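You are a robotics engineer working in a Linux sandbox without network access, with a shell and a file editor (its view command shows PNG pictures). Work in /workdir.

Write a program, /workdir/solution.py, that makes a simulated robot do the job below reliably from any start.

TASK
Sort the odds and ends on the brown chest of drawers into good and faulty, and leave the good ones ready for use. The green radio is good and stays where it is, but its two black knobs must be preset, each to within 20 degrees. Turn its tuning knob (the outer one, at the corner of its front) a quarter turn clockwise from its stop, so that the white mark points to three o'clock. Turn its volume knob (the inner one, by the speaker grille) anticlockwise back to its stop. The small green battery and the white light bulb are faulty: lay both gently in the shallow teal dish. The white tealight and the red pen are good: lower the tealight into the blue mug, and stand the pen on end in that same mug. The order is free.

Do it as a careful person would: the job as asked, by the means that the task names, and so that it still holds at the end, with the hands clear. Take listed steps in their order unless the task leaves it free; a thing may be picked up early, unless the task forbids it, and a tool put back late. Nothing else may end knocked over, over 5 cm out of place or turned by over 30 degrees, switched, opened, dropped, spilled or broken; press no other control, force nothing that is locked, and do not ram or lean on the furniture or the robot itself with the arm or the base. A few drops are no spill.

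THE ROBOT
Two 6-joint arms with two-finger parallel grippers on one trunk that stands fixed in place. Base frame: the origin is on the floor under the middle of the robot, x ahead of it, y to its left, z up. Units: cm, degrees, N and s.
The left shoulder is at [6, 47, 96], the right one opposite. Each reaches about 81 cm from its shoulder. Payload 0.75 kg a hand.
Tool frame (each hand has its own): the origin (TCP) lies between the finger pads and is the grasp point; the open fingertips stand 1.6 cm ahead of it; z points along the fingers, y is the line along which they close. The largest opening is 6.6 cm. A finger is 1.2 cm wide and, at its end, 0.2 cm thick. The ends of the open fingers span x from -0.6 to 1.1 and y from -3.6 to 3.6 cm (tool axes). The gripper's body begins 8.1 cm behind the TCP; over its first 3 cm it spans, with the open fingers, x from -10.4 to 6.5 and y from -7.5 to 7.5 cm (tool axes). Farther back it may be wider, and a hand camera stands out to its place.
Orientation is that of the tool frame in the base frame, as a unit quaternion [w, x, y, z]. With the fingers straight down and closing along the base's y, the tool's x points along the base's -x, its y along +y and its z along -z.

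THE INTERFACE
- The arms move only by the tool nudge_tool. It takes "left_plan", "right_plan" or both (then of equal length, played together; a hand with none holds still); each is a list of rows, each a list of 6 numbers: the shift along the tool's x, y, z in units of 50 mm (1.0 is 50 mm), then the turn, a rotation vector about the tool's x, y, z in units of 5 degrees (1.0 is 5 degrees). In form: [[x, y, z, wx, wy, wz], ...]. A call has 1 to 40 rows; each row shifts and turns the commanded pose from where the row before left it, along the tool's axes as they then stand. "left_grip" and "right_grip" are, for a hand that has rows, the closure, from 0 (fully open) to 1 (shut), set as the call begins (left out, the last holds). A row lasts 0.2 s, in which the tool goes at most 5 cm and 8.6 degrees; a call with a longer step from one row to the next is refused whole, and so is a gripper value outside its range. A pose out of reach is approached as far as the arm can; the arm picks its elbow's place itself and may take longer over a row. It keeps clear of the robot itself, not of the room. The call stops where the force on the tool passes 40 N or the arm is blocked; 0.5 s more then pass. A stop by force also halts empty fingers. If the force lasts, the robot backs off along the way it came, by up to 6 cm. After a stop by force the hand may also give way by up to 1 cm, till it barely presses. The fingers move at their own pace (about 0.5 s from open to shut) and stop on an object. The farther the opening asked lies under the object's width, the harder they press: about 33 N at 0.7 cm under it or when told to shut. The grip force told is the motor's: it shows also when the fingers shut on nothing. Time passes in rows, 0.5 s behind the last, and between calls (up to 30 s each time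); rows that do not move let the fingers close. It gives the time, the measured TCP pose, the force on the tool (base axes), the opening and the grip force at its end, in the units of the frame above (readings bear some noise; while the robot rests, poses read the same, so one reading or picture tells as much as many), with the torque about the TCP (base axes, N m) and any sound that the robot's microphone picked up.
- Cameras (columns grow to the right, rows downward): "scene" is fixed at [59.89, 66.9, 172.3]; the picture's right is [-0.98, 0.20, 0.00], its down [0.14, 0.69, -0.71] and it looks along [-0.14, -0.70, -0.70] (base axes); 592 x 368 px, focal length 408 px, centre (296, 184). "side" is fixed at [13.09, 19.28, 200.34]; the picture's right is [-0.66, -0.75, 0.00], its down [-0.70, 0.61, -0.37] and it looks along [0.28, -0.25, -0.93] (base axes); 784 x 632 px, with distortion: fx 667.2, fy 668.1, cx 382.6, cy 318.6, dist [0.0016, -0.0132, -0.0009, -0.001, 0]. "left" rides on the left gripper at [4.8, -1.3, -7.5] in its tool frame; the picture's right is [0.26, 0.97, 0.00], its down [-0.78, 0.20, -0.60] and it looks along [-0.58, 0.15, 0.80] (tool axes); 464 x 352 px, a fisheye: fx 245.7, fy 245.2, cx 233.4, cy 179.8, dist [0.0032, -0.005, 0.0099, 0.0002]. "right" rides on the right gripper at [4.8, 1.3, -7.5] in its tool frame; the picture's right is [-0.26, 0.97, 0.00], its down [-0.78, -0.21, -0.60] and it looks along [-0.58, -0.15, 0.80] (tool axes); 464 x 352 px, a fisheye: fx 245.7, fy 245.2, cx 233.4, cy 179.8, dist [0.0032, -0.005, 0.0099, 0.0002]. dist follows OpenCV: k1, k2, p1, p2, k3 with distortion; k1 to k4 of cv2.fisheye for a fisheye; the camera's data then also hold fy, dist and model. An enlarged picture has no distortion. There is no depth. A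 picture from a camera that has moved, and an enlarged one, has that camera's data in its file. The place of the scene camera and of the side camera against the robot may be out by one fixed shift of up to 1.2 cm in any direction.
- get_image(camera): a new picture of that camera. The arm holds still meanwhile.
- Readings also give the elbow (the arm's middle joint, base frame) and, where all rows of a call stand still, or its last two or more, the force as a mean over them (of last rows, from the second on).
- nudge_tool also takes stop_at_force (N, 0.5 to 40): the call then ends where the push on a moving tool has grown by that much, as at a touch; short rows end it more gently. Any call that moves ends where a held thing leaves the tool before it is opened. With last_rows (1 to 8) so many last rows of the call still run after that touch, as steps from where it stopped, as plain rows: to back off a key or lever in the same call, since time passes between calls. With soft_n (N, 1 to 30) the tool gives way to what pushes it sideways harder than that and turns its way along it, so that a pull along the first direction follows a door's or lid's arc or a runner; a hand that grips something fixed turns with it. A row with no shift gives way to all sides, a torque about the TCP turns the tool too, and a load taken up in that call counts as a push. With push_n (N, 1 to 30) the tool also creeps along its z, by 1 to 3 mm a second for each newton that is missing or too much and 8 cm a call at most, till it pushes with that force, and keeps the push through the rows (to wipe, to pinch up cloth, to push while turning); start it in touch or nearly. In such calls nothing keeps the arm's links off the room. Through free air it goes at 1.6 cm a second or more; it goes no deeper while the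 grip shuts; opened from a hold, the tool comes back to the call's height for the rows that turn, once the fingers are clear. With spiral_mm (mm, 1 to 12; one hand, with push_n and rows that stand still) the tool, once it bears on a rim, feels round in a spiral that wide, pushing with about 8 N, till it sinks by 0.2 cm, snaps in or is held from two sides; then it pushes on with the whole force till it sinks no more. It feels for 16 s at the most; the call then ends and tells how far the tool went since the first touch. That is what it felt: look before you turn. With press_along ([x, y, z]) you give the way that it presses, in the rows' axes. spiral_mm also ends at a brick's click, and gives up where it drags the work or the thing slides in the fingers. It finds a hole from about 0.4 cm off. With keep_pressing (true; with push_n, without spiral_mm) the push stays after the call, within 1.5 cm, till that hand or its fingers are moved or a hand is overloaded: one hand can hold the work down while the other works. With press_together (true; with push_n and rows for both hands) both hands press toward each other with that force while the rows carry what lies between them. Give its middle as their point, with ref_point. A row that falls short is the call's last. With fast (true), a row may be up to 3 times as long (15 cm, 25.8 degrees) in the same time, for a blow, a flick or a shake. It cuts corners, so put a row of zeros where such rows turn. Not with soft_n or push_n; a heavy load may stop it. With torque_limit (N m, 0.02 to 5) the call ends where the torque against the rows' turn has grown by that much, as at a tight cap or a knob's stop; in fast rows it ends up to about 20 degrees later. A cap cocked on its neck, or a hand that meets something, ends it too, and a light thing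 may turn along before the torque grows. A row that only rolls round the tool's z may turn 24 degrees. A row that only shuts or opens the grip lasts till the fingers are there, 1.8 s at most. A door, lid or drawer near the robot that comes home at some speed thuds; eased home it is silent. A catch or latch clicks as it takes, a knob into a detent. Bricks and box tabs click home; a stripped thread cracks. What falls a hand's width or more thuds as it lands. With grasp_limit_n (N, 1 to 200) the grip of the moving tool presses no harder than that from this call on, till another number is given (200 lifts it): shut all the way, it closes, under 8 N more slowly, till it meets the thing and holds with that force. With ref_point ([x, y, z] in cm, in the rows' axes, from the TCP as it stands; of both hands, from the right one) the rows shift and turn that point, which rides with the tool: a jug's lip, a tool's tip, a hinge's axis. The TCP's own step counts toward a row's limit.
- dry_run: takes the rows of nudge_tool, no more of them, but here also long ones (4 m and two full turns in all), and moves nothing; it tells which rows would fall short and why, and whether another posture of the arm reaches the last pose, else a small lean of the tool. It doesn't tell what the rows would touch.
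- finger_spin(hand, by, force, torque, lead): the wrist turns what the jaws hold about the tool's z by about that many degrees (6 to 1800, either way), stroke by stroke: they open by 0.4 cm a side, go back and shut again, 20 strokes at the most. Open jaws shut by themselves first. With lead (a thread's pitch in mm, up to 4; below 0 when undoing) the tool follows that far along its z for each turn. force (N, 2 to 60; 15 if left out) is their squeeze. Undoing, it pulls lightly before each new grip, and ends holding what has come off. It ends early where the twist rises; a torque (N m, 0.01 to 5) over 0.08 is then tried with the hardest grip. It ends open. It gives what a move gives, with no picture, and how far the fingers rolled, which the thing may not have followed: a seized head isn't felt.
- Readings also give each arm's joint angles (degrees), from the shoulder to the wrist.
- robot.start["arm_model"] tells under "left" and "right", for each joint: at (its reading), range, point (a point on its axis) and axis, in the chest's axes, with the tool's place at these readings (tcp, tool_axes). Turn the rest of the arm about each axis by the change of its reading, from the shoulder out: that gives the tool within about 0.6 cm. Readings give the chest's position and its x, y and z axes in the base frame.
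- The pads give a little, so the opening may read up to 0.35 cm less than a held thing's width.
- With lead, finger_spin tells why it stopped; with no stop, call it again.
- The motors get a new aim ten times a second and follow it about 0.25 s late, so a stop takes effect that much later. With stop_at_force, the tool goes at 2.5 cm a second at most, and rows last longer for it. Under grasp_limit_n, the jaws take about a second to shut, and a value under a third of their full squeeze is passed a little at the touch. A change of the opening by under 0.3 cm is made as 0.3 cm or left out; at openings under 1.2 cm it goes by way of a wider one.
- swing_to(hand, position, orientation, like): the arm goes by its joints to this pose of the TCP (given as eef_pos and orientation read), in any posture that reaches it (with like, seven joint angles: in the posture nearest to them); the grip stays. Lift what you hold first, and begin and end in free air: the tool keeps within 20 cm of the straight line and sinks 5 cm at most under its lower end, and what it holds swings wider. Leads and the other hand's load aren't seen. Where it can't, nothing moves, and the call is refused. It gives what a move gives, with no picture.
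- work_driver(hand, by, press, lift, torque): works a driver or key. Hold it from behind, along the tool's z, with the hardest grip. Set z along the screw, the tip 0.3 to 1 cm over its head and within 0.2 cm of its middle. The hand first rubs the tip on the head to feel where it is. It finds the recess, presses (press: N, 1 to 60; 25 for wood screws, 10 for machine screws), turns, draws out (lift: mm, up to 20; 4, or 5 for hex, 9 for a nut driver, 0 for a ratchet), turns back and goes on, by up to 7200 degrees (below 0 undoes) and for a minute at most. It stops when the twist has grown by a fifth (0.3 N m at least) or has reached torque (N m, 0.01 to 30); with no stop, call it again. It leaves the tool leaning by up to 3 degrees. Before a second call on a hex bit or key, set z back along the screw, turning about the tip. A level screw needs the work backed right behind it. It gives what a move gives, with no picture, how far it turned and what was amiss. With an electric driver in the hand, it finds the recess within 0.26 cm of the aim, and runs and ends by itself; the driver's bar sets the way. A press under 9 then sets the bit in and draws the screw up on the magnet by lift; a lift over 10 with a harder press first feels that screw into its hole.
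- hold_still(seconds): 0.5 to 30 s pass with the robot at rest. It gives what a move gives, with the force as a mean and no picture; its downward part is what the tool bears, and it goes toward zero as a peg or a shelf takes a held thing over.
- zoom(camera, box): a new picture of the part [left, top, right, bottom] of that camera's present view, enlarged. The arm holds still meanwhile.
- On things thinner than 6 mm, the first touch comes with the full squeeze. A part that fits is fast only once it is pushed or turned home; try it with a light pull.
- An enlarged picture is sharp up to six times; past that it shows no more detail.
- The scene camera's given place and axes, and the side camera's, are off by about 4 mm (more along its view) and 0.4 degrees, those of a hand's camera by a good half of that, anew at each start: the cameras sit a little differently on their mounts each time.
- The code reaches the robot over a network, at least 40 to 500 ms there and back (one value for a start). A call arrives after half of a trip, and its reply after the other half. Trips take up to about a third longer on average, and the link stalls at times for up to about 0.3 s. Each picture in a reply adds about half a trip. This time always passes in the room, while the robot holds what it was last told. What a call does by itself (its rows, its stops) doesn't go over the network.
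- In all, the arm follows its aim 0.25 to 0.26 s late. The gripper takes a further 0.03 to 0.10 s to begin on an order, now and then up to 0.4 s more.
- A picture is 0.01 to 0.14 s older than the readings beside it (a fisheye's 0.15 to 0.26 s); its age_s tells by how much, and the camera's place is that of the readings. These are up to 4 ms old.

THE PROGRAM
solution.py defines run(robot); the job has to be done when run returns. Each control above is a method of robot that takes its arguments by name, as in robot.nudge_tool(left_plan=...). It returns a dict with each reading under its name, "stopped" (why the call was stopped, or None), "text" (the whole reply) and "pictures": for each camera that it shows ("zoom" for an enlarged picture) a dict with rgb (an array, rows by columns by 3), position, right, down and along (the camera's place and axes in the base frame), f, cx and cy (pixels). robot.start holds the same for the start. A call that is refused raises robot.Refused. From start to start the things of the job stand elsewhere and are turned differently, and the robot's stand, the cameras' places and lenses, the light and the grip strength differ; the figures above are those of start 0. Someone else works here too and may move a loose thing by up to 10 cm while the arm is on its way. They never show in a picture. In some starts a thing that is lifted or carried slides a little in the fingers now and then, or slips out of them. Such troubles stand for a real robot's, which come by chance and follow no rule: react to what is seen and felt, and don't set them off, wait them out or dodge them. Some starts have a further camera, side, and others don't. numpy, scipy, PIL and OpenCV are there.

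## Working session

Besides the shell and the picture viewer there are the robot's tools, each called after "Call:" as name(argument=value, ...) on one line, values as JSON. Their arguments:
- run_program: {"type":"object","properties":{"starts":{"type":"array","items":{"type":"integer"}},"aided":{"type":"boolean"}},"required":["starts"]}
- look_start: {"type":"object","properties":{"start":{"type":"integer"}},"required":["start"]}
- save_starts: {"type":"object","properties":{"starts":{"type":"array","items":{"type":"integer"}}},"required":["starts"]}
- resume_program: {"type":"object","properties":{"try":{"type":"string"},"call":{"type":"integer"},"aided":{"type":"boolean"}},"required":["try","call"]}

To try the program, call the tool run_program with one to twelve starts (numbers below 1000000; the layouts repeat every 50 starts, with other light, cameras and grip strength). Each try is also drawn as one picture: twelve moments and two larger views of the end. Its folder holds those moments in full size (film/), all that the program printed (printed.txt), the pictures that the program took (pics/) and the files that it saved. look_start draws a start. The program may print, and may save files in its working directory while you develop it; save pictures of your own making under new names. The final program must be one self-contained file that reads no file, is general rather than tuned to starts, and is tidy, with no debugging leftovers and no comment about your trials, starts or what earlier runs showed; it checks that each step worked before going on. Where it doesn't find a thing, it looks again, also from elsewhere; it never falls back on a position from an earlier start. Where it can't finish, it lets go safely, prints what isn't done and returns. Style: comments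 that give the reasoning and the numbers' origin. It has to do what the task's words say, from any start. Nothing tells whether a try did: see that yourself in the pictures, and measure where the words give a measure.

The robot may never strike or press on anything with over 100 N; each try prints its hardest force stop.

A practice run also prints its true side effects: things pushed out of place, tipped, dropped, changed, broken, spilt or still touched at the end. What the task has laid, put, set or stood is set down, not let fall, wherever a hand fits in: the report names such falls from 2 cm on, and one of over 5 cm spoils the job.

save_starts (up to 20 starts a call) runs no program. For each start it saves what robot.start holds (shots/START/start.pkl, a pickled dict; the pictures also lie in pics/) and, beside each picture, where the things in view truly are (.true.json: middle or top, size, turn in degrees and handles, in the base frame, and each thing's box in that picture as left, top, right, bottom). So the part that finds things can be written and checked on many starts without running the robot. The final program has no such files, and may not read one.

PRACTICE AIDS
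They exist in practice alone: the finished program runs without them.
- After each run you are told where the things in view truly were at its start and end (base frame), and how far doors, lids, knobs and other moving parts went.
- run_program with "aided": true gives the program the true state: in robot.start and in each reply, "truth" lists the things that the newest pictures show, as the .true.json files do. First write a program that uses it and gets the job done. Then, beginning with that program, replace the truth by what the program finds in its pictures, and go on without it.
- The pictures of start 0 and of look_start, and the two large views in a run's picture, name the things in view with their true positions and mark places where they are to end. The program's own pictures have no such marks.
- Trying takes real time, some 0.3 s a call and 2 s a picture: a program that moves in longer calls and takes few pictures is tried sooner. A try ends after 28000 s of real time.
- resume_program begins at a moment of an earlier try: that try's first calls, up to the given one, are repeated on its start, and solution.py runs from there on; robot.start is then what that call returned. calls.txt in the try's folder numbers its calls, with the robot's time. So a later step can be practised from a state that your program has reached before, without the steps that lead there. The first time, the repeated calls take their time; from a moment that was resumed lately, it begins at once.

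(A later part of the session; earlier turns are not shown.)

View /workdir/v/a.png

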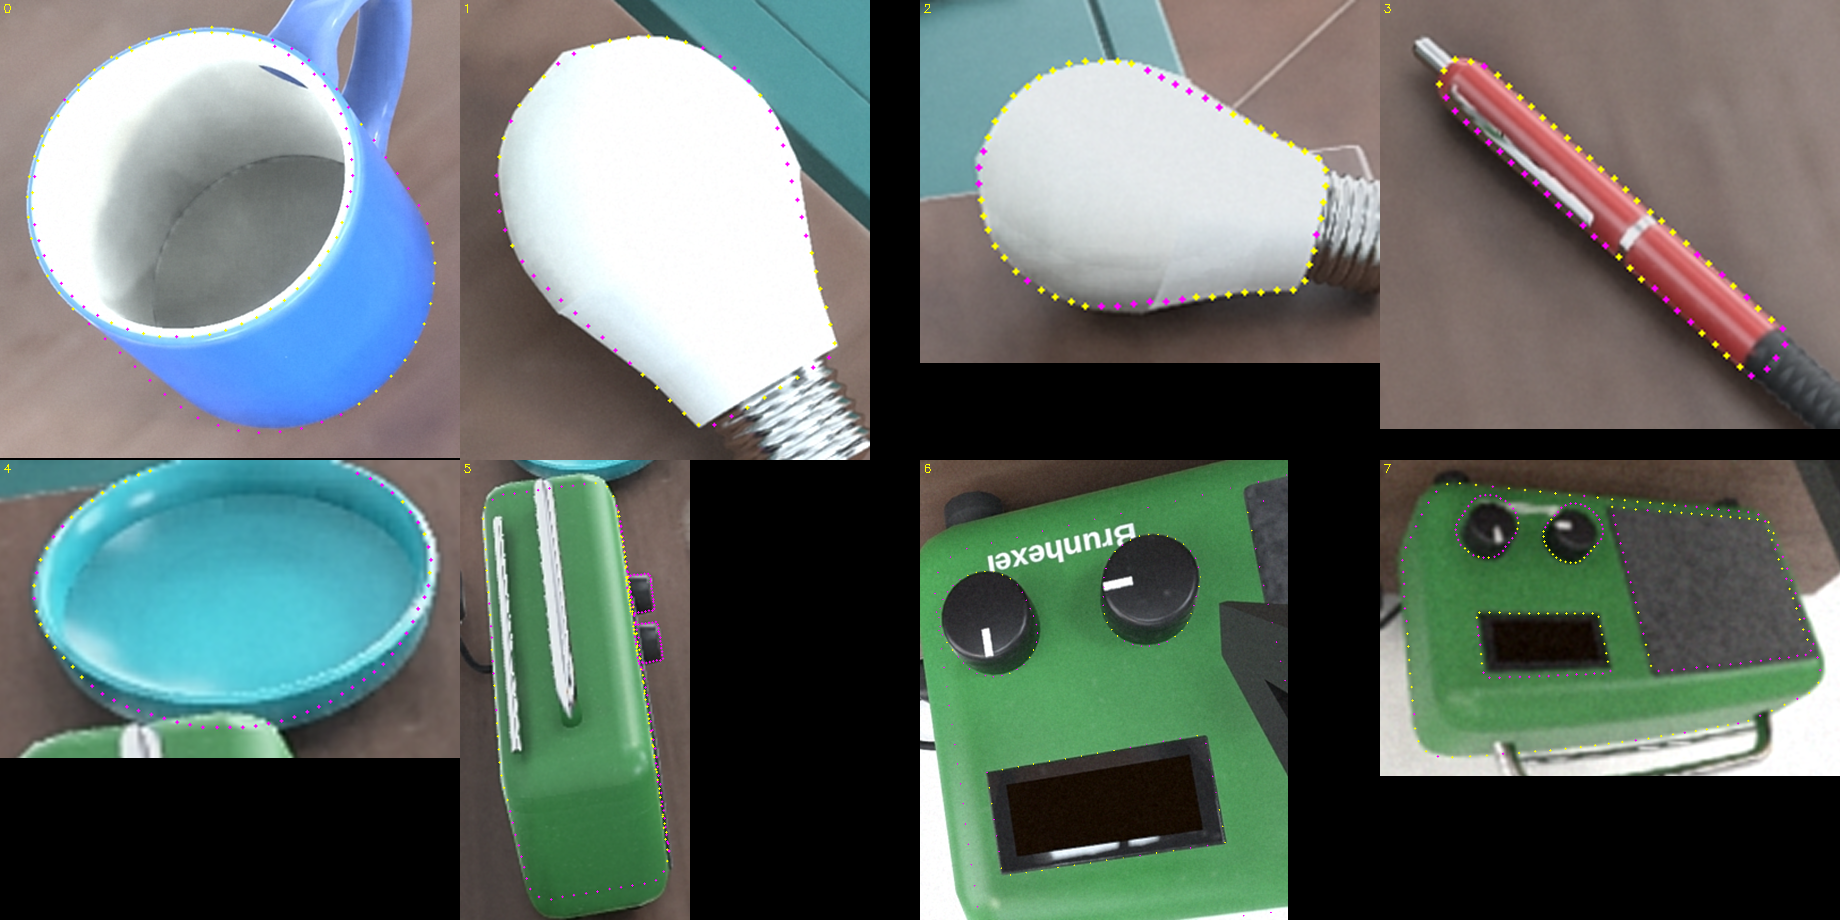

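```bash
cd /workdir && ls -la . src v runs | head -100 && cat base0.py && cat kin1.py
```

```text
.:
total 168
drwxr-xr-x  8 agent agent  4096 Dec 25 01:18 .
drwxr-xr-x 22 root  root   4096 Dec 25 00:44 ..
-rw-r--r--  1 agent agent  2591 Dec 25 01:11 base0.py
-rw-r--r--  1 agent agent   668 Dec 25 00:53 dump.py
-rw-r--r--  1 agent agent  1258 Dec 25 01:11 e2.py
-rw-r--r--  1 agent agent   636 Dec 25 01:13 e2b.py
-rw-r--r--  1 agent agent   987 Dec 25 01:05 e3.py
-rw-r--r--  1 agent agent  4676 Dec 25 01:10 fit0.py
-rw-r--r--  1 agent agent  1065 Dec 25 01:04 kin0.py
-rw-r--r--  1 agent agent   826 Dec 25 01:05 kin1.py
-rw-r--r--  1 agent agent   814 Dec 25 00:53 mont.py
drwxr-xr-x  2 agent agent  4096 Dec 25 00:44 pics
-rw-r--r--  1 agent agent  1960 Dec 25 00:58 pnp.py
-rw-r--r--  1 agent agent 58086 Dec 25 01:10 poseerr.pkl
drwxr-xr-x  9 agent agent  4096 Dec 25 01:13 runs
drwxr-xr-x 22 agent agent  4096 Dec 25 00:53 shots
-rw-r--r--  1 agent agent  3227 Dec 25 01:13 solution.py
drwxr-xr-x  2 agent agent  4096 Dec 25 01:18 src
drwxr-xr-x  3 agent agent  4096 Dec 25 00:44 start0
-rw-r--r--  1 agent agent   769 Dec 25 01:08 t1.py
-rw-r--r--  1 agent agent   705 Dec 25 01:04 t2.py
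-rw-r--r--  1 agent agent  1151 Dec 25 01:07 t3.py
-rw-r--r--  1 agent agent  2706 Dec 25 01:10 t4.py
-rw-r--r--  1 agent agent  1083 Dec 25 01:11 t5.py
-rw-r--r--  1 agent agent  1391 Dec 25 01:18 t6.py
-rw-r--r--  1 agent agent  1590 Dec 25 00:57 util.py
drwxr-xr-x  2 agent agent  4096 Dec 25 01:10 v

runs:
total 36
drwxr-xr-x 9 agent agent 4096 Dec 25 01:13 .
drwxr-xr-x 8 agent agent 4096 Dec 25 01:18 ..
drwxr-xr-x 4 agent agent 4096 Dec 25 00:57 002_start0
drwxr-xr-x 4 agent agent 4096 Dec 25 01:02 003_start0
drwxr-xr-x 4 agent agent 4096 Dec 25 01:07 004_start1
drwxr-xr-x 4 agent agent 4096 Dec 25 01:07 004_start4
drwxr-xr-x 4 agent agent 4096 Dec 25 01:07 004_start7
drwxr-xr-x 4 agent agent 4096 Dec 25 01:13 005_start4
drwxr-xr-x 4 agent agent 4096 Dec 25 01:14 006_start4

src:
total 16
drwxr-xr-x 2 agent agent 4096 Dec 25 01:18 .
drwxr-xr-x 8 agent agent 4096 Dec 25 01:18 ..
-rw-r--r-- 1 agent agent 1549 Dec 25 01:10 a_head.py
-rw-r--r-- 1 agent agent 2687 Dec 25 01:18 b_things.py

v:
total 11864
drwxr-xr-x 2 agent agent    4096 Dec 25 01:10 .
drwxr-xr-x 8 agent agent    4096 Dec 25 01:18 ..
-rw-r--r-- 1 agent agent 1653152 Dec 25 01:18 a.png
-rw-r--r-- 1 agent agent 2503687 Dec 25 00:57 b.png
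-rw-r--r-- 1 agent agent 2836216 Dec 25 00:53 c.png
-rw-r--r-- 1 agent agent 1665947 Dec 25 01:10 s1.png
-rw-r--r-- 1 agent agent 1608467 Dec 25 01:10 s4.png
-rw-r--r-- 1 agent agent 1859971 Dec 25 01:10 s7.png
import numpy as np, pickle, time, cv2
from scipy.spatial.transform import Rotation as Rot
LOG=[]
DOWN=np.diag([-1.,1,-1])
def rot(v): return Rot.from_rotvec(v,degrees=True).as_matrix()
def rvec(R): return Rot.from_matrix(R).as_rotvec(degrees=True)
def pose(r,h):
    q=r[h+'_orientation']; return np.array(r[h+'_eef_pos']),Rot.from_quat([q[1],q[2],q[3],q[0]]).as_matrix()
def aim(az,lean,yaw):
    a=np.radians(az); return rot(lean*np.array([np.sin(a),-np.cos(a),0]))@rot([0,0,yaw])@DOWN
def rows(p0,R0,p1,R1,step=3,ang=7):
    rv=rvec(R0.T@R1)
    n=int(max(1,np.ceil(np.linalg.norm(p1-p0)/step),np.ceil(np.linalg.norm(rv)/ang)))
    out=[];R=R0
    for k in range(n):
        out.append(list(R.T@(p1-p0)/n/5)+list(rv/n/5)); R=R@rot(rv/n)
    return [[float(x) for x in o] for o in out]
class X:
    def __init__(s,robot):
        s.robot=robot; s.r=robot.start; LOG.append(('start','',{},s.r)); s.cmd={h:pose(s.r,h) for h in('left','right')}
        s.truth={t['name']:t for t in s.r.get('truth',[]) if 'centre' in t}
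        s.tops={t['name']:t for t in s.r.get('truth',[]) if 'top' in t}
    def call(s,name,tag='',**k):
        r=getattr(s.robot,name)(**k); LOG.append((name,tag,k,r))
        if 'left_eef_pos' in r: s.r=r
        return r
    def go(s,h,p,R=None,tag='',step=3,**k):
        p=np.array(p,float); R=s.cmd[h][1] if R is None else R
        if 'grip' in k: k[h+'_grip']=k.pop('grip')
        r=s.call('nudge_tool',tag,**{h+'_plan':rows(*s.cmd[h],p,R,step)},**k); s.cmd[h]=(p,R)
        s.show(h,tag)
        if r['stopped']: print('    STOP',r['stopped'],'|',[l for l in r['text'].split('\n') if not l.startswith(('left_','right_','chest','time'))])
        return r
    def show(s,h,tag):
        r=s.r;pm,Rm=pose(r,h);p,R=s.cmd[h]
        print(len(LOG)-1,tag,'at',np.round(pm,2),'err',np.round(pm-p,2),np.round(rvec(Rm@R.T),1),'F',r[h+'_ft_force'],'w',r[h+'_width'],r[h+'_grasp_force'],'t',r['time_s'])
    def at(s,h): return pose(s.r,h)[0]
    def pic(s,c,tag=''): return s.call('get_image',tag,camera=c)
    def zoomat(s,cam,P,half,tag=''):
        pic=s.robot.start['pictures'][cam];d=np.array(P)-pic['position']; z=d@pic['along']
        u,v=pic['cx']+pic['f']*(d@pic['right'])/z, pic['cy']+pic['f']*(d@pic['down'])/z
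        try: return s.call('zoom',tag,camera=cam,box=[int(u-half),int(v-half),int(u+half),int(v+half)])
        except s.robot.Refused as e: print('refused',e)
import sys
def run(robot):
    sys.stdout=open('debug.txt','w')
    try: main(X(robot))
    finally: pickle.dump(LOG,open('log.pkl','wb')); sys.stdout.flush(); sys.stdout=sys.__stdout__
def Rz(a): return rot([0,0,a])
def Ry(a): return rot([0,a,0])
class Kin:
    def __init__(s,h):
        s.sh=np.array([6,47 if h=='left' else -47,96.]);s.L1=30.585;s.L2=30.0;s.L3=20.0;s.k=11.23
    def fk(s,q):
        A=Rz(q[0]);F=A@Ry(q[1]+q[2]);R=F@Rz(q[3])@Ry(q[4])@Rz(q[5])
        return s.sh+s.L1*(A@Ry(q[1]+s.k))[:,2]+s.L2*F[:,2]+s.L3*R[:,2],R
    def ik(s,p,R):
        w=p-s.L3*R[:,2]-s.sh;az=np.degrees(np.arctan2(w[1],w[0]));d=np.linalg.norm(w)
        c=(d*d-s.L1**2-s.L2**2)/(2*s.L1*s.L2)
        if c>1: return None
        e=np.arccos(c);up=np.degrees(np.arctan2(np.hypot(w[0],w[1]),w[2])-np.arctan2(s.L2*np.sin(e),s.L1+s.L2*c))
        F=Rz(az)@Ry(up+np.degrees(e));W=F.T@R
        return np.r_[az,up-s.k,np.degrees(e)+s.k,np.degrees([np.arctan2(W[1,2],W[0,2]),np.arccos(W[2,2]),np.arctan2(W[2,1],-W[2,0])])]
```

```bash
cd /workdir && cat src/a_head.py && cat src/b_things.py && cat fit0.py
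```

```text
import cv2
import numpy as np
from scipy.spatial.transform import Rotation

UP = np.array([0.0, 0.0, 1.0])
DOWN = np.diag([-1.0, 1.0, -1.0])   # tool axes with the fingers straight down
TABLE = 86.0                        # height of the chest's top


def rot(vector):
    """Rotation matrix of a rotation vector in degrees."""
    return Rotation.from_rotvec(vector, degrees=True).as_matrix()


def rotvec(matrix):
    return Rotation.from_matrix(matrix).as_rotvec(degrees=True)


def rot_z(angle):
    c, s = np.cos(np.radians(angle)), np.sin(np.radians(angle))
    return np.array([[c, -s, 0], [s, c, 0], [0, 0, 1]])


def rot_y(angle):
    c, s = np.cos(np.radians(angle)), np.sin(np.radians(angle))
    return np.array([[c, 0, s], [0, 1, 0], [-s, 0, c]])


def heading(angle):
    return rot_z(angle)[:, 0]


def bearing(vector):
    return np.degrees(np.arctan2(vector[1], vector[0]))


def wrap(angle):
    return (angle + 180.0) % 360.0 - 180.0


def unit(vector):
    return vector / np.linalg.norm(vector)


def lathe(axis, profile, centre=(0, 0, 0), count=48):
    """Points on a solid of revolution; profile lists (place along the axis, radius)."""
    axis = unit(np.array(axis, float))
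    u = unit(np.cross(axis, [0.1, 0.9, 0.4]))
    a = np.linspace(0, 2 * np.pi, count, endpoint=False)[:, None]
    ring = np.cos(a) * u + np.sin(a) * np.cross(axis, u)
    return np.concatenate([centre + axis * s + ring * r for s, r in profile])


def block(xs, ys, zs):
    return np.array([[x, y, z] for x in xs for y in ys for z in zs], float)


# ---------------------------------------------------------------- the things
# Shapes were measured in enlarged pictures. Each thing's origin lies on the
# chest's top under its middle, its x axis along its length.

TEALIGHT_R, TEALIGHT_H = 1.9, 1.5
BATTERY_R = 0.7
PEN_R, PEN_TIP, PEN_BUTTON = 0.5, 9.3, -4.9     # ends, from the red barrel's middle
GLOBE_R = 2.9                                   # the bulb's origin is under its globe
BULB_AXIS = rot_y(-13)[:, 0]                    # it rests on its cap, 13 degrees off level
MUG_R, MUG_BORE, MUG_H, MUG_FLOOR = 3.9, 3.45, 9.5, 0.7
DISH_R, DISH_H, DISH_FLOOR = 7.1, 3.1, 0.7
KNOB_R, KNOB_LENGTH = 1.27, 1.6
# The radio's origin is under the middle of its front; its x axis points into it.
KNOBS = {"tuning": np.array([0, -9.9, 5.6]), "volume": np.array([0, -5.2, 5.6])}


def rounded_block(xs, ys, zs, radius):
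    ball = lathe(UP, [(radius * np.sin(a), radius * np.cos(a))
                      for a in np.linspace(-1.57, 1.57, 7)], count=12)
    inner = block(*[(low + radius, high - radius) for low, high in (xs, ys, zs)])
    return (inner[:, None] + ball).reshape(-1, 3)


RADIO_BODY = rounded_block((0, 8.6), (-12.0, 12.0), (2.0, 15.2), 1.4)
RADIO_FRONT = [(lathe([-1, 0, 0], [(0, KNOB_R + 0.05), (KNOB_LENGTH, KNOB_R)], pivot), "black", 36)
               for pivot in KNOBS.values()]
RADIO_FRONT += [(block((-0.1,), (-10.75, -4.35), (9.8, 12.9)), "black", 40),    # display
                (block((-0.1,), (-1.9, 10.5), (3.3, 13.0)), "black", 60)]       # grille
GLOBE = [(GLOBE_R * np.sin(a), GLOBE_R * np.cos(a)) for a in np.linspace(-0.5, 1.5, 14)]
MUG_BODY = lathe(UP, [(0.1, 3.4), (0.7, MUG_R), (MUG_H - 0.2, MUG_R)])

# What a thing looks like: convex parts (points, the tone that tells the part
# from its surroundings, samples along its outline), then the height and the
# area (cm2) of its patch of colour.
LOOKS = {
    "radio": ([(RADIO_BODY, "green", 90)] + RADIO_FRONT, 9.0, 330),
    "mug": ([(MUG_BODY, "blue", 60), (lathe(UP, [(MUG_H, 3.72)]), "white", 60)], 4.5, 50),
    "dish": ([(lathe(UP, [(0.2, 5.3), (1.5, 6.5), (DISH_H - 0.2, DISH_R)]), "teal", 80)], 2.2, 160),
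    "coaster": ([(lathe(UP, [(0, 5), (0.6, 5)]), "cork", 50)], 0.5, 80),
    "bulb": ([(lathe(BULB_AXIS, [(-5.1, 1.55)] + GLOBE, UP * GLOBE_R), "white", 60)], 2.6, 40),
    "tealight": ([(lathe(UP, [(TEALIGHT_H, TEALIGHT_R)]), "white", 40)], TEALIGHT_H, 11.3),
    "battery": ([(lathe([1, 0, 0], [(-1.95, BATTERY_R), (1.95, BATTERY_R)], UP * BATTERY_R),
                  "green", 36)], BATTERY_R, 5.5),
    "pen": ([(lathe([1, 0, 0], [(-4.1, 0.35), (-3.6, PEN_R), (4.1, PEN_R)], UP * PEN_R),
              "red", 60)], PEN_R, 8.0),
}

exec(open('src/a_head.py').read())
def finger_parts(width):
    out=[]
    for s in(1,-1):
        pts=[]
        for z,x0,x1,yi,yo in((1.6,-.4,.8,0,.2),(-3.9,-2.6,2.6,.3,2.6),(-8,-2.8,2.8,.3,2.7)):
            pts.append(block((x0,x1),(s*(width/2+yi),s*(width/2+yo)),(z,)))
        out.append(np.concatenate(pts))
    return out
class View:
    def __init__(s,pic,hand=None):
        s.rgb=np.asarray(pic['rgb'],np.float32);s.pos=np.array(pic['position'],float)
        s.axes=np.array([pic['right'],pic['down'],pic['along']],float)
        s.f=np.array([pic['f'],pic.get('fy',pic['f'])]);s.c=np.array([pic['cx'],pic['cy']])
        s.model=pic.get('model');s.dist=pic.get('dist');s.maps={}
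        s.seen=np.ones(s.rgb.shape[:2],np.float32)
        if s.model=='fisheye':
            v,u=np.indices(s.seen.shape);s.seen[np.hypot(u-s.c[0],v-s.c[1])>250]=0
        if hand:
            p,R,w=hand
            for part in finger_parts(w):
                uv=s.project(s.outline(part@R.T+p,120))
                cv2.fillPoly(s.seen,[np.int32(np.clip(uv,-3000,3000))],0);cv2.polylines(s.seen,[np.int32(np.clip(uv,-3000,3000))],True,0,12)
    def project(s,P):
        x,y,z=np.moveaxis((P-s.pos)@s.axes.T,-1,0)
        if s.model=='fisheye':
            r=np.hypot(x,y)+1e-9;t=np.arctan2(r,z);k=t*np.polyval([*s.dist[::-1],1],t*t)/r;a,b=x*k,y*k
        else:
            z=np.maximum(z,1e-3);a,b=x/z,y/z
            if s.model=='radial':
                k1,k2,p1,p2,k3=s.dist;r2=np.minimum(a*a+b*b,1);k=np.polyval([k3,k2,k1,1],r2)
                a,b=a*k+2*p1*a*b+p2*(r2+2*a*a),b*k+p1*(r2+2*b*b)+2*p2*a*b
        return np.stack([a,b],-1)*s.f+s.c
    def outline(s,P,n):
        d=P-s.pos;w=unit((d/np.linalg.norm(d,axis=1)[:,None]).mean(0));u=unit(np.cross(w,[.3,.5,.1]));dep=np.maximum(d@w,.1)
        xy=np.stack([d@u,d@np.cross(w,u)],1)/dep[:,None]
        i=cv2.convexHull(np.float32(xy*1000),returnPoints=False)[:,0];i=np.r_[i,i[0]]
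        run=np.r_[0,np.cumsum(np.linalg.norm(np.diff(xy[i],axis=0),axis=1))];t=(np.arange(n)+.5)/n*run[-1]
        return np.stack([np.interp(t,run,P[i,k]) for k in range(3)],1)
    def tone(s,n):
        if n not in s.maps:
            r,g,b=cv2.split(cv2.GaussianBlur(s.rgb,(0,0),.6))
            s.maps[n]={'white':lambda:np.minimum(np.minimum(r,g),b)*.6,'green':lambda:g-(r+b)/2,'black':lambda:(r+b)/2-g,'teal':lambda:((g+b)/2-r)*.6,'blue':lambda:(b-r)*.6,'red':lambda:(r-g)*.7,'cork':lambda:r*.6}[n]()
        return s.maps[n]
def sample(im,uv,border=cv2.BORDER_CONSTANT):
    uv=np.float32(np.clip(uv,-9,9999));return cv2.remap(im,uv[...,0],uv[...,1],cv2.INTER_LINEAR,borderMode=border)
def edges(v,P,tone,reach):
    uv=v.project(P);t=np.roll(uv,-1,0)-np.roll(uv,1,0);n=np.stack([t[:,1],-t[:,0]],1);n/=np.linalg.norm(n,axis=1)[:,None]+1e-9
    if ((uv-uv.mean(0))*n).sum()<0:n=-n
    k=int(reach*2)+6;o=np.arange(-k,k+1)*.5;line=uv[:,None]+o[:,None]*n[:,None]
    g=np.exp(-np.arange(1,6)**2/12.)*np.arange(1,6);g/=g.sum()
    step=cv2.filter2D(sample(v.tone(tone),line,cv2.BORDER_REPLICATE),-1,np.float32([np.r_[g[::-1],0,-g]]))
    ok=cv2.erode(sample(v.seen,line),np.ones((1,9)))>.99
    sc=(step*ok*np.exp(-.5*(o/reach)**2))[:,6:-6];j=sc.argmax(1)+6;i=np.arange(len(j))
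    a,b,c=step[i,j-1],step[i,j],step[i,j+1]
    off=o[j]+.5*np.clip((a-c)/np.minimum(2*(a-2*b+c),-1e-6),-.5,.5)
    vis=ok[:,k];w=np.clip((b-4)/10,0,1)*vis*(b>=a)*(b>=c)*ok[i,j]
    return uv+off[:,None]*n,n,w,vis
def fit(v,parts,p,R,sig,reaches,draw=None):
    p0,R0=p.copy(),R.copy();sig=np.array(sig,float)
    for reach in reaches:
        B=[];T=[];N=[];W=[];V=[];I=[]
        for k,(pts,tone,n) in enumerate(parts):
            P=v.outline(pts@R.T+p,n);t,nn,w,vis=edges(v,P,tone,reach);B.append((P-p)@R);T.append(t);N.append(nn);W.append(w);V.append(vis);I.append(np.full(n,k))
        B,T,N,W,V,I=map(np.concatenate,(B,T,N,W,V,I))
        for it in range(3):
            X=B@R.T;uv=v.project(X+p);e=((T-uv)*N).sum(1)
            G=np.stack([((v.project(X+p+d*.01)-uv)*N).sum(1)/.01 for d in np.eye(3)],1);J=np.hstack([G,np.radians(np.cross(X,G))])
            w=W/(1+(e/max(.7,reach/(2+it*2)))**2)**2/1.5**2
            H=J.T@(J*w[:,None])+np.diag(sig**-2);x=np.linalg.solve(H,J.T@(w*e)-np.r_[p-p0,rotvec(R@R0.T)]/sig**2)
            p=p+x[:3];R=rot(x[3:])@R
    good=(W>.3)&(abs(e)<1.3)
    return p,R,dict(H=H,good=good,vis=V,uv=uv,T=T,e=e,W=W,I=I,B=B,N=N)
def show(v,r,k=2):
    im=cv2.resize(np.uint8(v.rgb[...,::-1]*(0.6+.4*v.seen[...,None])),None,fx=k,fy=k,interpolation=cv2.INTER_CUBIC)
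    for u,g,s in zip(r['uv'],r['good'],r['vis']):
        if s: cv2.circle(im,tuple(np.int32((u+.5)*k)),1,(0,255,255) if g else (255,0,255),-1)
    return im
```

```bash
cd /workdir && cat t4.py t5.py t6.py util.py mont.py dump.py
```

```text
from util import pose,mont,pickle
exec(open('fit0.py').read());exec(open('kin1.py').read().replace('def Rz','Rz=rot_z;Ry=rot_y\ndef Rz_').replace('def Ry','def Ry_'))
np.set_printoptions(suppress=True,linewidth=200,precision=1)
tl=np.radians(13);BAX=np.array([np.cos(tl),0,np.sin(tl)])
def world(th):
    o=[];N=[]
    def add(n,pts,tone,cnt):o.append((pts,tone,cnt));N.append(n)
    for n,t in th.items():
        c=np.array(t.get('centre',t.get('top')));b=np.r_[c[:2],86];Y=rot_z(t.get('yaw',0))
        if n=='tealight':add(n,lathe(UP,[(1.5,1.9)],b),'white',30)
        if n=='coaster':add(n,lathe(UP,[(0,5),(.6,5)],b),'cork',50)
        if n=='teal dish':add(n,lathe(UP,[(0.2,5.8),(1.5,6.8),(3.0,7.1)],b),'teal',60)
        if n=='mugtop':add(n,lathe(UP,[(9.5,3.7)],b),'white',40)
        if n=='pen':add(n,lathe([1,0,0],[(-6.3,.4),(-5.8,.5),(1.8,.5)])@Y.T+c,'red',30)
        if n=='light bulb':add(n,lathe(BAX,[(-5.1,1.6)]+[(2.9*np.sin(a),2.9*np.cos(a)) for a in np.linspace(-.5,1.5,12)],(2.35,0,0))@Y.T+c,'white',40)
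        if 'knob' in n:add(n,lathe([-1,0,0],[(0,1.3),(1.6,1.25)],t['pivot']),'black',30)
        if 'tuning' in n:
            add('disp',block((0,),(-.85,5.55),(4.2,7.3))+t['pivot'],'black',40)
    return o,N
if __name__=='__main__':
  import sys
  OUT={}
  for s in(1,4,7):
    L=pickle.load(open(f'runs/004_start{s}/log.pkl','rb'));th={}
    for l in L:
        for t in l[3].get('truth',[]): th[t['name']+('top' if 'top' in t else '')]=t
    Wd,names=world(th);ims=[]
    for h in('left','right'):
        last=None;prev=None
        for n,tag,a,r in L:
            if 'left_eef_pos' in r:last=r
            if n=='get_image' and a['camera']==h:
                p,R=pose(last,h);v=View(r['pictures'][h],(p,R,6.6));parts=[(x-p,t,c) for x,t,c in Wd];best=None
                rng=np.random.default_rng(0)
                for k in range(7):
                    R0=rot(rng.normal(0,2.5,3)) if k else np.eye(3)
                    if k==1 and prev is not None:R0=prev
                    a_,B,inf=fit(v,parts,p,R0,[1,1,1,4,4,4],[20,14,10,7,5,3,2,2])
                    if best is None or inf['good'].sum()>best[2]['good'].sum():best=(a_,B,inf)
                a_,B,inf=best;prev=B
                dp=B.T@(p-a_);dr=-rotvec(B);q=Kin(h).ik(p,R);sd=np.sqrt(np.diag(np.linalg.inv(inf['H'])))
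                print(s,h,'q',q.round(),'dp',dp,'dr tool',R.T@dr,'sd',sd[:3].max().round(2),sd[3:].max().round(1),inf['good'].sum(),inf['vis'].sum())
                OUT.setdefault((s,h),[]).append((p,R,q,dp,dr,inf['H'],inf['good'].sum()/inf['vis'].sum()))
                ims.append(show(v,inf,1))
    cv2.imwrite(f'v/s{s}.png',mont(ims[::3][:8],4))
  pickle.dump(OUT,open('poseerr.pkl','wb'))
import pickle
exec(open('fit0.py').read());exec(open('kin1.py').read().replace('def Rz','Rz=rot_z;Ry=rot_y\ndef Rz_').replace('def Ry','def Ry_'))
from scipy.optimize import least_squares
np.set_printoptions(suppress=True,linewidth=200,precision=1)
O=pickle.load(open('poseerr.pkl','rb'))
for mode in ('joint+tool','joint+base','all'):
 print(mode)
 for (s,h),E in O.items():
    k=Kin(h)
    def err(x):
        o=[]
        for p,R,q,dp,dr,H,g in E:
            a,B=k.fk(q+x[:6]);a=a+x[6:9]+B@x[9:12];B=B@rot(x[12:15])
            o.append(np.r_[a-p-dp,rotvec(B@R.T)-dr])
        return np.array(o)
    Ws=[np.linalg.cholesky(np.linalg.inv(np.linalg.inv(e[5])+np.diag([.1]*3+[.3]*3)**2)).T for e in E]
    sig=np.r_[[1,2,2,4,4,4],[2 if mode!='joint+tool' else .01]*3,[2 if mode!='joint+base' else .15]*3,[.25]*3]
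    f=lambda x:np.r_[np.concatenate([w@e for w,e in zip(Ws,err(x))]),x/sig]
    r=least_squares(f,np.zeros(15),loss='soft_l1');x=r.x;e=err(x)
    print(s,h,'dq',x[:6],'base',x[6:9],'tool',x[9:12],'cost %.0f'%r.cost,'res',np.round(np.median(abs(e),0)*1.48,2).tolist())
from util import pose,mont,pickle
exec(open('fit0.py').read());exec(open('src/b_things.py').read())
np.set_printoptions(suppress=True,linewidth=200,precision=2)
L=pickle.load(open('runs/002_start0/log.pkl','rb'));L3=pickle.load(open('runs/003_start0/log.pkl','rb'))
Z=lambda i:L[i][3]['pictures']['zoom']
L4=pickle.load(open('runs/004_start7/log.pkl','rb'));P4=[l[3]['pictures']['right'] for l in L4 if l[0]=='get_image' and l[2]['camera']=='right']
ims=[]
def go(pic,n,p,yaw,sig,reach,k=1,crop=True):
    v=View(pic);a,R,r=fit(v,LOOKS[n][0],np.array(p,float),rot_z(yaw),sig,reach)
    print(n,a-p,rotvec(R@rot_z(-yaw)),r['good'].sum(),r['vis'].sum())
    im=show(v,r,k)
    u=r['uv'][r['vis']]*k;lo=np.maximum(u.min(0)-25,0).astype(int);hi=(u.max(0)+25).astype(int)
    im=im[lo[1]:hi[1],lo[0]:hi[0]];s=460/max(im.shape);ims.append(cv2.resize(im,None,fx=s,fy=s,interpolation=cv2.INTER_CUBIC))
S=[2,2,1,.5,.5,5];W=[50,40,25,15,8,5,4]
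go(L3[-1][3]['pictures']['zoom'],'mug',[58,22.8,86],0,S,W)
go(Z(11),'bulb',[40,-42.4,86],-11,S,W)
go(Z(12),'bulb',[40,-42.4,86],-11,S,W)
go(Z(13),'pen',[43.05,10,86],121,S,[20,15,8,4,3])
go(Z(16),'dish',[59.8,-36.8,86],0,S,[20,15,8,4,3],3)
go(Z(16),'radio',[58.9,-3,86],0,S,[20,15,8,4,3],2)
go(Z(26),'radio',[58.9,-3,86],0,[1,1,1,3,3,3],[20,15,8,4,3],2)
go(P4[2],'radio',[53.9,7,86],0,[2,2,2,8,8,8],[40,30,20,15,8,4,3],3)
cv2.imwrite('v/a.png',mont(ims,4))
import numpy as np, cv2, pickle, glob, json
from scipy.spatial.transform import Rotation as Rot
from mont import mont
def pose(r,h):
    q=r[h+'_orientation']; return np.array(r[h+'_eef_pos']),Rot.from_quat([q[1],q[2],q[3],q[0]]).as_matrix()
def project(pic,P):
    d=np.asarray(P,float)-pic['position']; x=d@pic['right'];y=d@pic['down'];z=d@pic['along']
    m=pic.get('model')
    if m=='fisheye':
        r=np.hypot(x,y);t=np.arctan2(r,z);k=pic['dist'];t2=t*t
        s=t*(1+t2*(k[0]+t2*(k[1]+t2*(k[2]+t2*k[3]))))/np.maximum(r,1e-9);a,b=x*s,y*s
    else:
        a,b=x/z,y/z
        if m=='radial':
            k1,k2,p1,p2,k3=pic['dist'];r2=a*a+b*b;s=1+r2*(k1+r2*(k2+r2*k3))
            a,b=a*s+2*p1*a*b+p2*(r2+2*a*a),b*s+p1*(r2+2*b*b)+2*p2*a*b
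    return np.stack([pic['cx']+pic['f']*a,pic['cy']+pic.get('fy',pic['f'])*b],-1)
def ortho(pic,o,u,v,ur,vr,s=30,grid=True):
    U,V=np.meshgrid(np.arange(ur[0],ur[1],1/s),np.arange(vr[0],vr[1],1/s))
    uv=project(pic,np.asarray(o)+U[...,None]*np.asarray(u)+V[...,None]*np.asarray(v)).astype(np.float32)
    im=cv2.remap(np.ascontiguousarray(pic['rgb'][...,::-1]),uv[...,0],uv[...,1],cv2.INTER_CUBIC)
    if grid:
        o=im.copy()
        for a in range(int(np.ceil(ur[0])),int(ur[1])+1):
            x=int((a-ur[0])*s);cv2.line(o,(x,0),(x,9999),(0,255,255),1);cv2.putText(im,str(a),(x,22),0,.35,(0,0,255))
        for a in range(int(np.ceil(vr[0])),int(vr[1])+1):
            y=int((a-vr[0])*s);cv2.line(o,(0,y),(9999,y),(0,255,255),1);cv2.putText(im,str(a),(0,y),0,.35,(0,0,255))
        im=cv2.addWeighted(im,.75,o,.25,0)
    return im
import cv2,numpy as np,sys
def mont(files,cols,w=None,labels=None):
    ims=[cv2.imread(f) if isinstance(f,str) else f for f in files]
    if w: ims=[cv2.resize(i,(w,int(i.shape[0]*w/i.shape[1])),interpolation=cv2.INTER_AREA if w<i.shape[1] else cv2.INTER_CUBIC) for i in ims]
    H=max(i.shape[0] for i in ims);W=max(i.shape[1] for i in ims)
    rows=(len(ims)+cols-1)//cols
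    out=np.zeros((rows*H,cols*W,3),np.uint8)
    for k,i in enumerate(ims):
        r,c=divmod(k,cols); out[r*H:r*H+i.shape[0],c*W:c*W+i.shape[1]]=i
        l=labels[k] if labels else (files[k][-28:] if isinstance(files[k],str) else str(k))
        cv2.putText(out,str(l),(c*W+3,r*H+12),0,0.4,(0,255,255),1)
    return out
if __name__=='__main__':
    cv2.imwrite(sys.argv[1],mont(sys.argv[4:],int(sys.argv[2]),int(sys.argv[3]) or None))
import json,glob,pickle,sys,os
import numpy as np
for s in sorted(map(int,os.listdir('shots'))):
    st=pickle.load(open(f'shots/{s}/start.pkl','rb'))
    th={}
    for f in glob.glob(f'shots/{s}/pics/*.true.json'):
        for t in json.load(open(f))['things']:
            if 'centre' in t: th[t['name']]=t
    print('==',s,list(st['pictures']),st['left_eef_pos'],st['right_eef_pos'],st['chest position'], [np.round(st['pictures'][c]['position']).tolist() for c in ('scene','side') if c in st['pictures']])
    for n,t in sorted(th.items()):
        print('   ',n,t['centre'],t.get('size',''),t.get('yaw',''),t.get('axis',''),t.get('now',''),t.get('foot_top_z',''))
```

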